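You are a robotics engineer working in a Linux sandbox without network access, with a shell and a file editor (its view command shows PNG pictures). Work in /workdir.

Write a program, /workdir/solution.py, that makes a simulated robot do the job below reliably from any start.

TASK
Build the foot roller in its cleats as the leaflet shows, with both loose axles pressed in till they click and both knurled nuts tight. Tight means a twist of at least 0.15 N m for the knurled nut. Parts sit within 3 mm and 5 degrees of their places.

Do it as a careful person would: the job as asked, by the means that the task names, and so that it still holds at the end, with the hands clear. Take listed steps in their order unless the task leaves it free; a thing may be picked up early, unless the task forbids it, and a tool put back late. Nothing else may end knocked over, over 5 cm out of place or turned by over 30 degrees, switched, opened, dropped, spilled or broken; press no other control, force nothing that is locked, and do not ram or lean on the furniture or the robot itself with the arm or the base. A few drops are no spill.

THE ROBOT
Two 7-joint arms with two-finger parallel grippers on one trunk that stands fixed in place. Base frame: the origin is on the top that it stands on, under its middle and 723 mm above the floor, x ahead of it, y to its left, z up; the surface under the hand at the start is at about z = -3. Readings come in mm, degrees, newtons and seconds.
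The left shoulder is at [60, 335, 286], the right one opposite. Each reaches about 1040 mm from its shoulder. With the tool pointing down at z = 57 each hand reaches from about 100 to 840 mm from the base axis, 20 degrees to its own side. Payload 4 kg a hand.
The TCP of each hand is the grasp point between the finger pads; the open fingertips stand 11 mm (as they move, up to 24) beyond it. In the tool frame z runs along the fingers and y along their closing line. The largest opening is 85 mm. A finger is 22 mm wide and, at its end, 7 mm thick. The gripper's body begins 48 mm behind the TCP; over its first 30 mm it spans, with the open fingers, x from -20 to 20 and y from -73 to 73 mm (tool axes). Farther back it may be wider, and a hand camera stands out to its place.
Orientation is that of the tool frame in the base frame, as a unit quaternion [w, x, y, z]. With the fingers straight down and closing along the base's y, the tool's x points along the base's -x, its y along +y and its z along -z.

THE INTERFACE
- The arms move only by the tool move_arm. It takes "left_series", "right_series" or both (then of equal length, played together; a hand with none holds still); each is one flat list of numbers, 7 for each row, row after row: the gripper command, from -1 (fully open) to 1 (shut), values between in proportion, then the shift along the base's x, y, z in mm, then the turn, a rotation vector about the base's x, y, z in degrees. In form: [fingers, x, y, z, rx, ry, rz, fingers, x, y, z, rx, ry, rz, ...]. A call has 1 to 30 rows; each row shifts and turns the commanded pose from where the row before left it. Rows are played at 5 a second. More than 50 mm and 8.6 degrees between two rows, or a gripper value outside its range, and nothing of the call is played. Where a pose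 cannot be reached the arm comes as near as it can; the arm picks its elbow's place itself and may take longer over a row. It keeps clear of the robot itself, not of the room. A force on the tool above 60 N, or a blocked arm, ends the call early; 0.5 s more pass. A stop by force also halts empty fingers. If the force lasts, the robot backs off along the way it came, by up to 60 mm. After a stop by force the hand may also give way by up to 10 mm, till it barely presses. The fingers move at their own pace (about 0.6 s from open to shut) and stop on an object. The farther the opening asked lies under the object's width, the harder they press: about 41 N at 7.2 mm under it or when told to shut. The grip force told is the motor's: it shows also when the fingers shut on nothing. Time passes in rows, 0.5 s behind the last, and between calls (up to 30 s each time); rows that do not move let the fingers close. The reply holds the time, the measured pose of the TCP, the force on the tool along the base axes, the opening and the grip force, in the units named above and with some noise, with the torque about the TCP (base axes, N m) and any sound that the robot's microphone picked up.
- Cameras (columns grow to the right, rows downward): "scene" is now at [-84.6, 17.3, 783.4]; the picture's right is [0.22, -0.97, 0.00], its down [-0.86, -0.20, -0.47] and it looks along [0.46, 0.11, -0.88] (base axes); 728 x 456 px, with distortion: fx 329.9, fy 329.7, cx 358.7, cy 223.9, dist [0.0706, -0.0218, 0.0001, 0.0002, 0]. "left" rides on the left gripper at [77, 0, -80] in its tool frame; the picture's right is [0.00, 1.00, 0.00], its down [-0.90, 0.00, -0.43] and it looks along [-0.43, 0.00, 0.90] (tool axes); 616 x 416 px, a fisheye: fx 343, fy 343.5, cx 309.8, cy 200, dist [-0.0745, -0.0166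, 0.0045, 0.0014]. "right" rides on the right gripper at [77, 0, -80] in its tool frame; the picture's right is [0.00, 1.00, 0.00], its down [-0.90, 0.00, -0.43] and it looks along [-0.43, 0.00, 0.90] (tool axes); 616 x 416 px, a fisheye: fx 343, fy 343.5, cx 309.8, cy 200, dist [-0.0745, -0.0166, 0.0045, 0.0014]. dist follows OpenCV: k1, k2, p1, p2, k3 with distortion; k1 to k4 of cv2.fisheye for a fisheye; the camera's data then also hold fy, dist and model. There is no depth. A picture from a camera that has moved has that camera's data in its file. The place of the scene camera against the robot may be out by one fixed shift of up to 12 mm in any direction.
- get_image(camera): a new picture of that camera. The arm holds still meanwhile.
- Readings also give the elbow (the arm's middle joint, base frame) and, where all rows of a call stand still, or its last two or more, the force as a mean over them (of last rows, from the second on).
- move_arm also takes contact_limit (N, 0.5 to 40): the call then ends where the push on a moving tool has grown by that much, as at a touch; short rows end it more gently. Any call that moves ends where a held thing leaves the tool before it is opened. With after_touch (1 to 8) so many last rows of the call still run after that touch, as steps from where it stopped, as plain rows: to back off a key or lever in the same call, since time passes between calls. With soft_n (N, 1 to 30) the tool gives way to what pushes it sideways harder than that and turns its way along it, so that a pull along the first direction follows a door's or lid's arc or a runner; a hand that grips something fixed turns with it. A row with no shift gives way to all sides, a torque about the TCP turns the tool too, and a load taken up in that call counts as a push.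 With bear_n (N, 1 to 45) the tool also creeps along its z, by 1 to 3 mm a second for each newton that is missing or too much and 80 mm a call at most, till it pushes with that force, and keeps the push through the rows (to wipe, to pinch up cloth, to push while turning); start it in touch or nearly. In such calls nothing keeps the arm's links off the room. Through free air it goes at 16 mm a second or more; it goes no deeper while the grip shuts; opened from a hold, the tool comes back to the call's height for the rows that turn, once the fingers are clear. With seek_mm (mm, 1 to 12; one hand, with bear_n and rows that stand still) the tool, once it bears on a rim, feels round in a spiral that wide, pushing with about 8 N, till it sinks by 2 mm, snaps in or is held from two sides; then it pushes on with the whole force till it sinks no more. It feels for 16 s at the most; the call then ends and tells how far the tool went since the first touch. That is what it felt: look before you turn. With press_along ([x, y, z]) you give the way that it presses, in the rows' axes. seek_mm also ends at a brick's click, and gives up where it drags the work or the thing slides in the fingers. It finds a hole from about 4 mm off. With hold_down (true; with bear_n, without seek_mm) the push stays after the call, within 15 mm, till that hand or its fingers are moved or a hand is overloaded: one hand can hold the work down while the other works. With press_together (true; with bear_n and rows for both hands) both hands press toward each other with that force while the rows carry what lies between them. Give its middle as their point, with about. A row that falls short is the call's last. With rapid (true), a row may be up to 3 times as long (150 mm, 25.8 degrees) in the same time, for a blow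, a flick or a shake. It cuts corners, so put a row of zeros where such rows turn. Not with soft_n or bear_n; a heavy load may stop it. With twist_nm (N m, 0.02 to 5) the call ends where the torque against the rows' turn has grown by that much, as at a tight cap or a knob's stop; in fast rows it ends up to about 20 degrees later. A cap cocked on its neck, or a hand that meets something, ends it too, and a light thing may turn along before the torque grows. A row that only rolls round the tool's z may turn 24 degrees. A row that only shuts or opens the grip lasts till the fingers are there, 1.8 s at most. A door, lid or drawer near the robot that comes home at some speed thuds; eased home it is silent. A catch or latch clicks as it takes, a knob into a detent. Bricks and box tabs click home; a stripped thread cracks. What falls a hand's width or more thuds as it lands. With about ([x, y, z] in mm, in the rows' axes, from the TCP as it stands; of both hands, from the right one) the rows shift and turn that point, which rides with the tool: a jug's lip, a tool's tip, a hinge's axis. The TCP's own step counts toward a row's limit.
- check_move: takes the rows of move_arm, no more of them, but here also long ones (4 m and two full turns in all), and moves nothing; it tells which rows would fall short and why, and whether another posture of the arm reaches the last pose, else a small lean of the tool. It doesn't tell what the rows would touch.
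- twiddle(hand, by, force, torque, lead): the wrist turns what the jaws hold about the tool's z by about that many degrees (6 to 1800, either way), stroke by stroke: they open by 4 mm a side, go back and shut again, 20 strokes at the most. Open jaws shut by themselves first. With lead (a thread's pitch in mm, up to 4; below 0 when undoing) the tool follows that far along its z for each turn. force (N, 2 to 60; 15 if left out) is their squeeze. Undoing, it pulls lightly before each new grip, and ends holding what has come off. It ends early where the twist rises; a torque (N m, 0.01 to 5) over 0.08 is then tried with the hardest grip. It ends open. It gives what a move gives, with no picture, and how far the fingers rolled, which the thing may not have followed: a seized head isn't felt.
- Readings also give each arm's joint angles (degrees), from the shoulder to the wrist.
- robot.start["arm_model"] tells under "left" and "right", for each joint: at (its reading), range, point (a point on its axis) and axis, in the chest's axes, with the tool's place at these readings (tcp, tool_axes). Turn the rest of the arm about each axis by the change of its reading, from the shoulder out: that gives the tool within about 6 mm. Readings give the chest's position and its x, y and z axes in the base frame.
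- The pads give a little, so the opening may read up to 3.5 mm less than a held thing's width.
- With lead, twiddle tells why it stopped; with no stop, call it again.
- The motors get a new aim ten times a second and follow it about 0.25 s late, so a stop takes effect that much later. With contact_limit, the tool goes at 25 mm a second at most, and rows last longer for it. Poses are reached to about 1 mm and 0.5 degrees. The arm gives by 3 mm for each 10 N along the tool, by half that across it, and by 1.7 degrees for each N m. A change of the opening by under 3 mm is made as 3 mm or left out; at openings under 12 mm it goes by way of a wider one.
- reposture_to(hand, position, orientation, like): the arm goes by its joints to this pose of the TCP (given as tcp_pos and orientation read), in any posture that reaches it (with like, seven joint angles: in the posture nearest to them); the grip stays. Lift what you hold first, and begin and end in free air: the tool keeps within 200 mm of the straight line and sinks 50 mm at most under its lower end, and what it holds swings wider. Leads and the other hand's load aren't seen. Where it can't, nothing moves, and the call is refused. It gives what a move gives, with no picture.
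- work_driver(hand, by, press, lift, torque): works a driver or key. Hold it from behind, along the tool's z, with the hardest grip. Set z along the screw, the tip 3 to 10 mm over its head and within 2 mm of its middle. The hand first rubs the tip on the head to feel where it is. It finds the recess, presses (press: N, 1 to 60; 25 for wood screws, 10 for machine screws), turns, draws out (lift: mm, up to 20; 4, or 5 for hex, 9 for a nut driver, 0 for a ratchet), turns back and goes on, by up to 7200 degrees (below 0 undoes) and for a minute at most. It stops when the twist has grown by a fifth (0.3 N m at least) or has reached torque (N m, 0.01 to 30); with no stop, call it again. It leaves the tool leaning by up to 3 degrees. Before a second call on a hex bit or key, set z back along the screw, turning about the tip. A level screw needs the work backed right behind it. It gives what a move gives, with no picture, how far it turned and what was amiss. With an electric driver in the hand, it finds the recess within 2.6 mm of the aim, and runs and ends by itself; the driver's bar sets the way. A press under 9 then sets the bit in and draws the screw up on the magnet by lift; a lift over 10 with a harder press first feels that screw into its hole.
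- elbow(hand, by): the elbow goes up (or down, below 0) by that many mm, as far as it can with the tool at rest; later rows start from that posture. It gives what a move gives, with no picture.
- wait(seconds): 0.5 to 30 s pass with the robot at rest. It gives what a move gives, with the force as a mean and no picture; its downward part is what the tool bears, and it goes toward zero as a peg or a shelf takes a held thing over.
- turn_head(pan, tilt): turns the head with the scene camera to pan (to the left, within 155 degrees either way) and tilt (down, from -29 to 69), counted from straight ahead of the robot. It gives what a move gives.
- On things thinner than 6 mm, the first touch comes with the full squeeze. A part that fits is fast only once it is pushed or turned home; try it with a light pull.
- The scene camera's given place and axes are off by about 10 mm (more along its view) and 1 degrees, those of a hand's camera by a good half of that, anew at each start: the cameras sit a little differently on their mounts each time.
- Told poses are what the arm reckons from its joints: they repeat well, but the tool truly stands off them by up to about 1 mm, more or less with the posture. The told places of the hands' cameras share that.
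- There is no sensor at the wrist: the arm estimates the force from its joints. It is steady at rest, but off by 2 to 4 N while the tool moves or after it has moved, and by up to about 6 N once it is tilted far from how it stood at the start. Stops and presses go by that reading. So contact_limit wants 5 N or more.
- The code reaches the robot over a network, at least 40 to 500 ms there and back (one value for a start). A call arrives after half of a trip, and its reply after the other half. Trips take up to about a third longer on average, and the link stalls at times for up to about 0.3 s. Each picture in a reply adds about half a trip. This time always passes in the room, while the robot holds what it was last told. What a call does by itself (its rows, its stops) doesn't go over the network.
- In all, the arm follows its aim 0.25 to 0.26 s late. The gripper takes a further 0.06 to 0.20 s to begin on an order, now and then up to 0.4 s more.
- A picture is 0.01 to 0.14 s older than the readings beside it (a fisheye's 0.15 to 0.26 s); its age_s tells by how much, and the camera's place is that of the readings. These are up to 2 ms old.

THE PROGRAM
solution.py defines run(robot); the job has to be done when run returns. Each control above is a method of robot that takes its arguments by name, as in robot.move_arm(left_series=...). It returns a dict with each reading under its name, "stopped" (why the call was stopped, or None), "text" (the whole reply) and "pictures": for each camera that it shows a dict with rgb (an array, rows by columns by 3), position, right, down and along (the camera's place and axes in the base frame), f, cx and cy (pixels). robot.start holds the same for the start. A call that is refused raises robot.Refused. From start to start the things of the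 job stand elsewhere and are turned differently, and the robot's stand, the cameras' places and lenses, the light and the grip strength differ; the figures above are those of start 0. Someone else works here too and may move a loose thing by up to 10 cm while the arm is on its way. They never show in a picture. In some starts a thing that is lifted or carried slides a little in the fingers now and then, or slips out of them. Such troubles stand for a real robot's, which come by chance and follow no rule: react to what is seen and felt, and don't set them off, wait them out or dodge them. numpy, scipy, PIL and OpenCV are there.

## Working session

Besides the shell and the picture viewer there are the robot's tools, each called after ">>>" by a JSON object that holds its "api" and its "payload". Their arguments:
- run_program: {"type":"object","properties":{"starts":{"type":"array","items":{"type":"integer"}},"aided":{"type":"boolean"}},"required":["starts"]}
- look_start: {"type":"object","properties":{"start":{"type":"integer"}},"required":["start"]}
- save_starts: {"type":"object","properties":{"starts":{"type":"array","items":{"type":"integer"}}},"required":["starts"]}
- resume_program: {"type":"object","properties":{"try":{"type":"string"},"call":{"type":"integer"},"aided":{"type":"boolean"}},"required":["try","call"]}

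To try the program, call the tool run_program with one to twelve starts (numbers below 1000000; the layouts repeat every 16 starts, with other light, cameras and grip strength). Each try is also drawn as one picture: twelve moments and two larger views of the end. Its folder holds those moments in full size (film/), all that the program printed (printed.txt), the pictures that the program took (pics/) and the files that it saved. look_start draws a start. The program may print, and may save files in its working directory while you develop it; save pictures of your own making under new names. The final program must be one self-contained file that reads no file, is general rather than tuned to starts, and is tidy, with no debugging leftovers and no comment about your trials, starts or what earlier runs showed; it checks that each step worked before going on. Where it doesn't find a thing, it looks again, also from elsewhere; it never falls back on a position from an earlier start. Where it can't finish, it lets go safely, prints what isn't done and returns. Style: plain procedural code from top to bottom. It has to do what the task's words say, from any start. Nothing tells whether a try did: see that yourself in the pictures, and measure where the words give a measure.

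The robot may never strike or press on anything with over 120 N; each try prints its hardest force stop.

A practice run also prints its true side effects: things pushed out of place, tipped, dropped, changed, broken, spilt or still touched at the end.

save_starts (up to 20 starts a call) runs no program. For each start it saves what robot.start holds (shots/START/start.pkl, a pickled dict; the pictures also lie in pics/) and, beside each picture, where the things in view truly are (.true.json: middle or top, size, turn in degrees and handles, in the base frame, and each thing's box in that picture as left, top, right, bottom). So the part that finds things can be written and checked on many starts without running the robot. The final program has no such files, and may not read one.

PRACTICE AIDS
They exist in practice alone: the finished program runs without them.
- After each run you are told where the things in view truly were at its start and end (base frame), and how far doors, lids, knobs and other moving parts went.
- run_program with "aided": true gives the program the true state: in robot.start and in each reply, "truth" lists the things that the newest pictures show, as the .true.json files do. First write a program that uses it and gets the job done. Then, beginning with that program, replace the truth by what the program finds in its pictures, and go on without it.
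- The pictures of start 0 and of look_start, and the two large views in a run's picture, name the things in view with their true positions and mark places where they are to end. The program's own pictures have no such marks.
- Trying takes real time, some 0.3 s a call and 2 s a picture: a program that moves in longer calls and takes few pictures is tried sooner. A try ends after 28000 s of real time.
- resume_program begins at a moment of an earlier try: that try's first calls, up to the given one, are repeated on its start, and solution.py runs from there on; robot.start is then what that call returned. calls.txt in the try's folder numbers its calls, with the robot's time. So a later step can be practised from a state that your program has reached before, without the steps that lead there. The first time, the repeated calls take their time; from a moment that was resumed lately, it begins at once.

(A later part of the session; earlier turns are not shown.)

View /workdir/v/a.png

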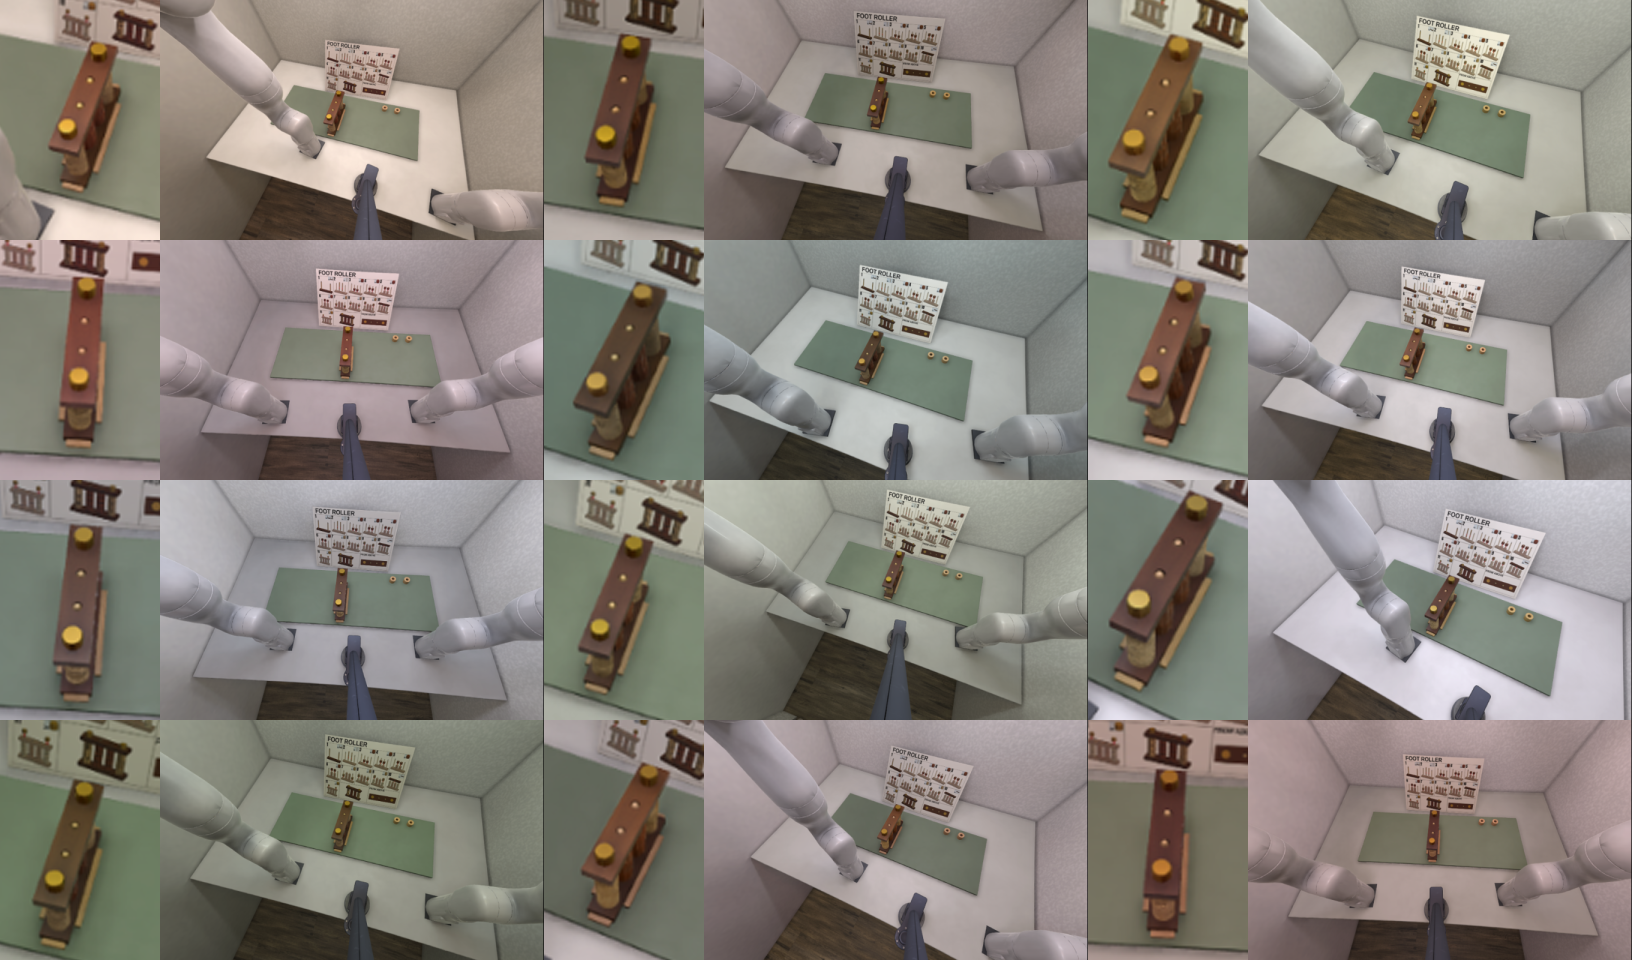

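```bash
cd /workdir; cmp solution.py runs/049_start95/solution.py && cmp solution.py runs/051_start126/solution.py && echo same; grep -n -i -E "\bDEV\b|open\(|pickle|truth|trial|sleep|start [0-9]" solution.py; grep -n -E "^(import|from) |print\(" solution.py; cat runs/049_*/printed.txt <(echo) >/dev/null; for f in runs/049_*/printed.txt runs/051_*/printed.txt; do cat $f; echo; done | sed -E 's/.*left the tool.*/slip/; s/.*(did not get|not where it was).*/missed or moved/' | grep . | sort | uniq -c; grep -l "left the tool" runs/049_*/printed.txt runs/051_*/printed.txt | wc -l
```

```text
same
873:def in_the_open(view, points):
909:                    seen = in_the_open(view, points) if onto_ground else is_visible(view, points)
1068:    found = upper & ~np.isnan(offsets) & in_the_open(view, points)
1627:    if np.mean(in_the_open(view, outline(view, part)[0])) < (0.2 if part.kind in OFF_MIDDLE else 0.5):
5:from itertools import chain, islice, product
6:from types import SimpleNamespace as Record
8:import cv2
9:import numpy as np
10:from scipy import ndimage
11:from scipy.optimize import least_squares
12:from scipy.spatial.transform import Rotation
2043:                print(f"Mishap: {trouble}")
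2055:                print(f"Mishap: {trouble}")
2069:        print(f"Nothing is built: {trouble}")
2075:    print("Not done: " + "; ".join(job.faults) if job.faults else "The foot roller is built.")
      1 Mishap: the axle did not click in
     24 The foot roller is built.
      9 missed or moved
     14 slip
9
```

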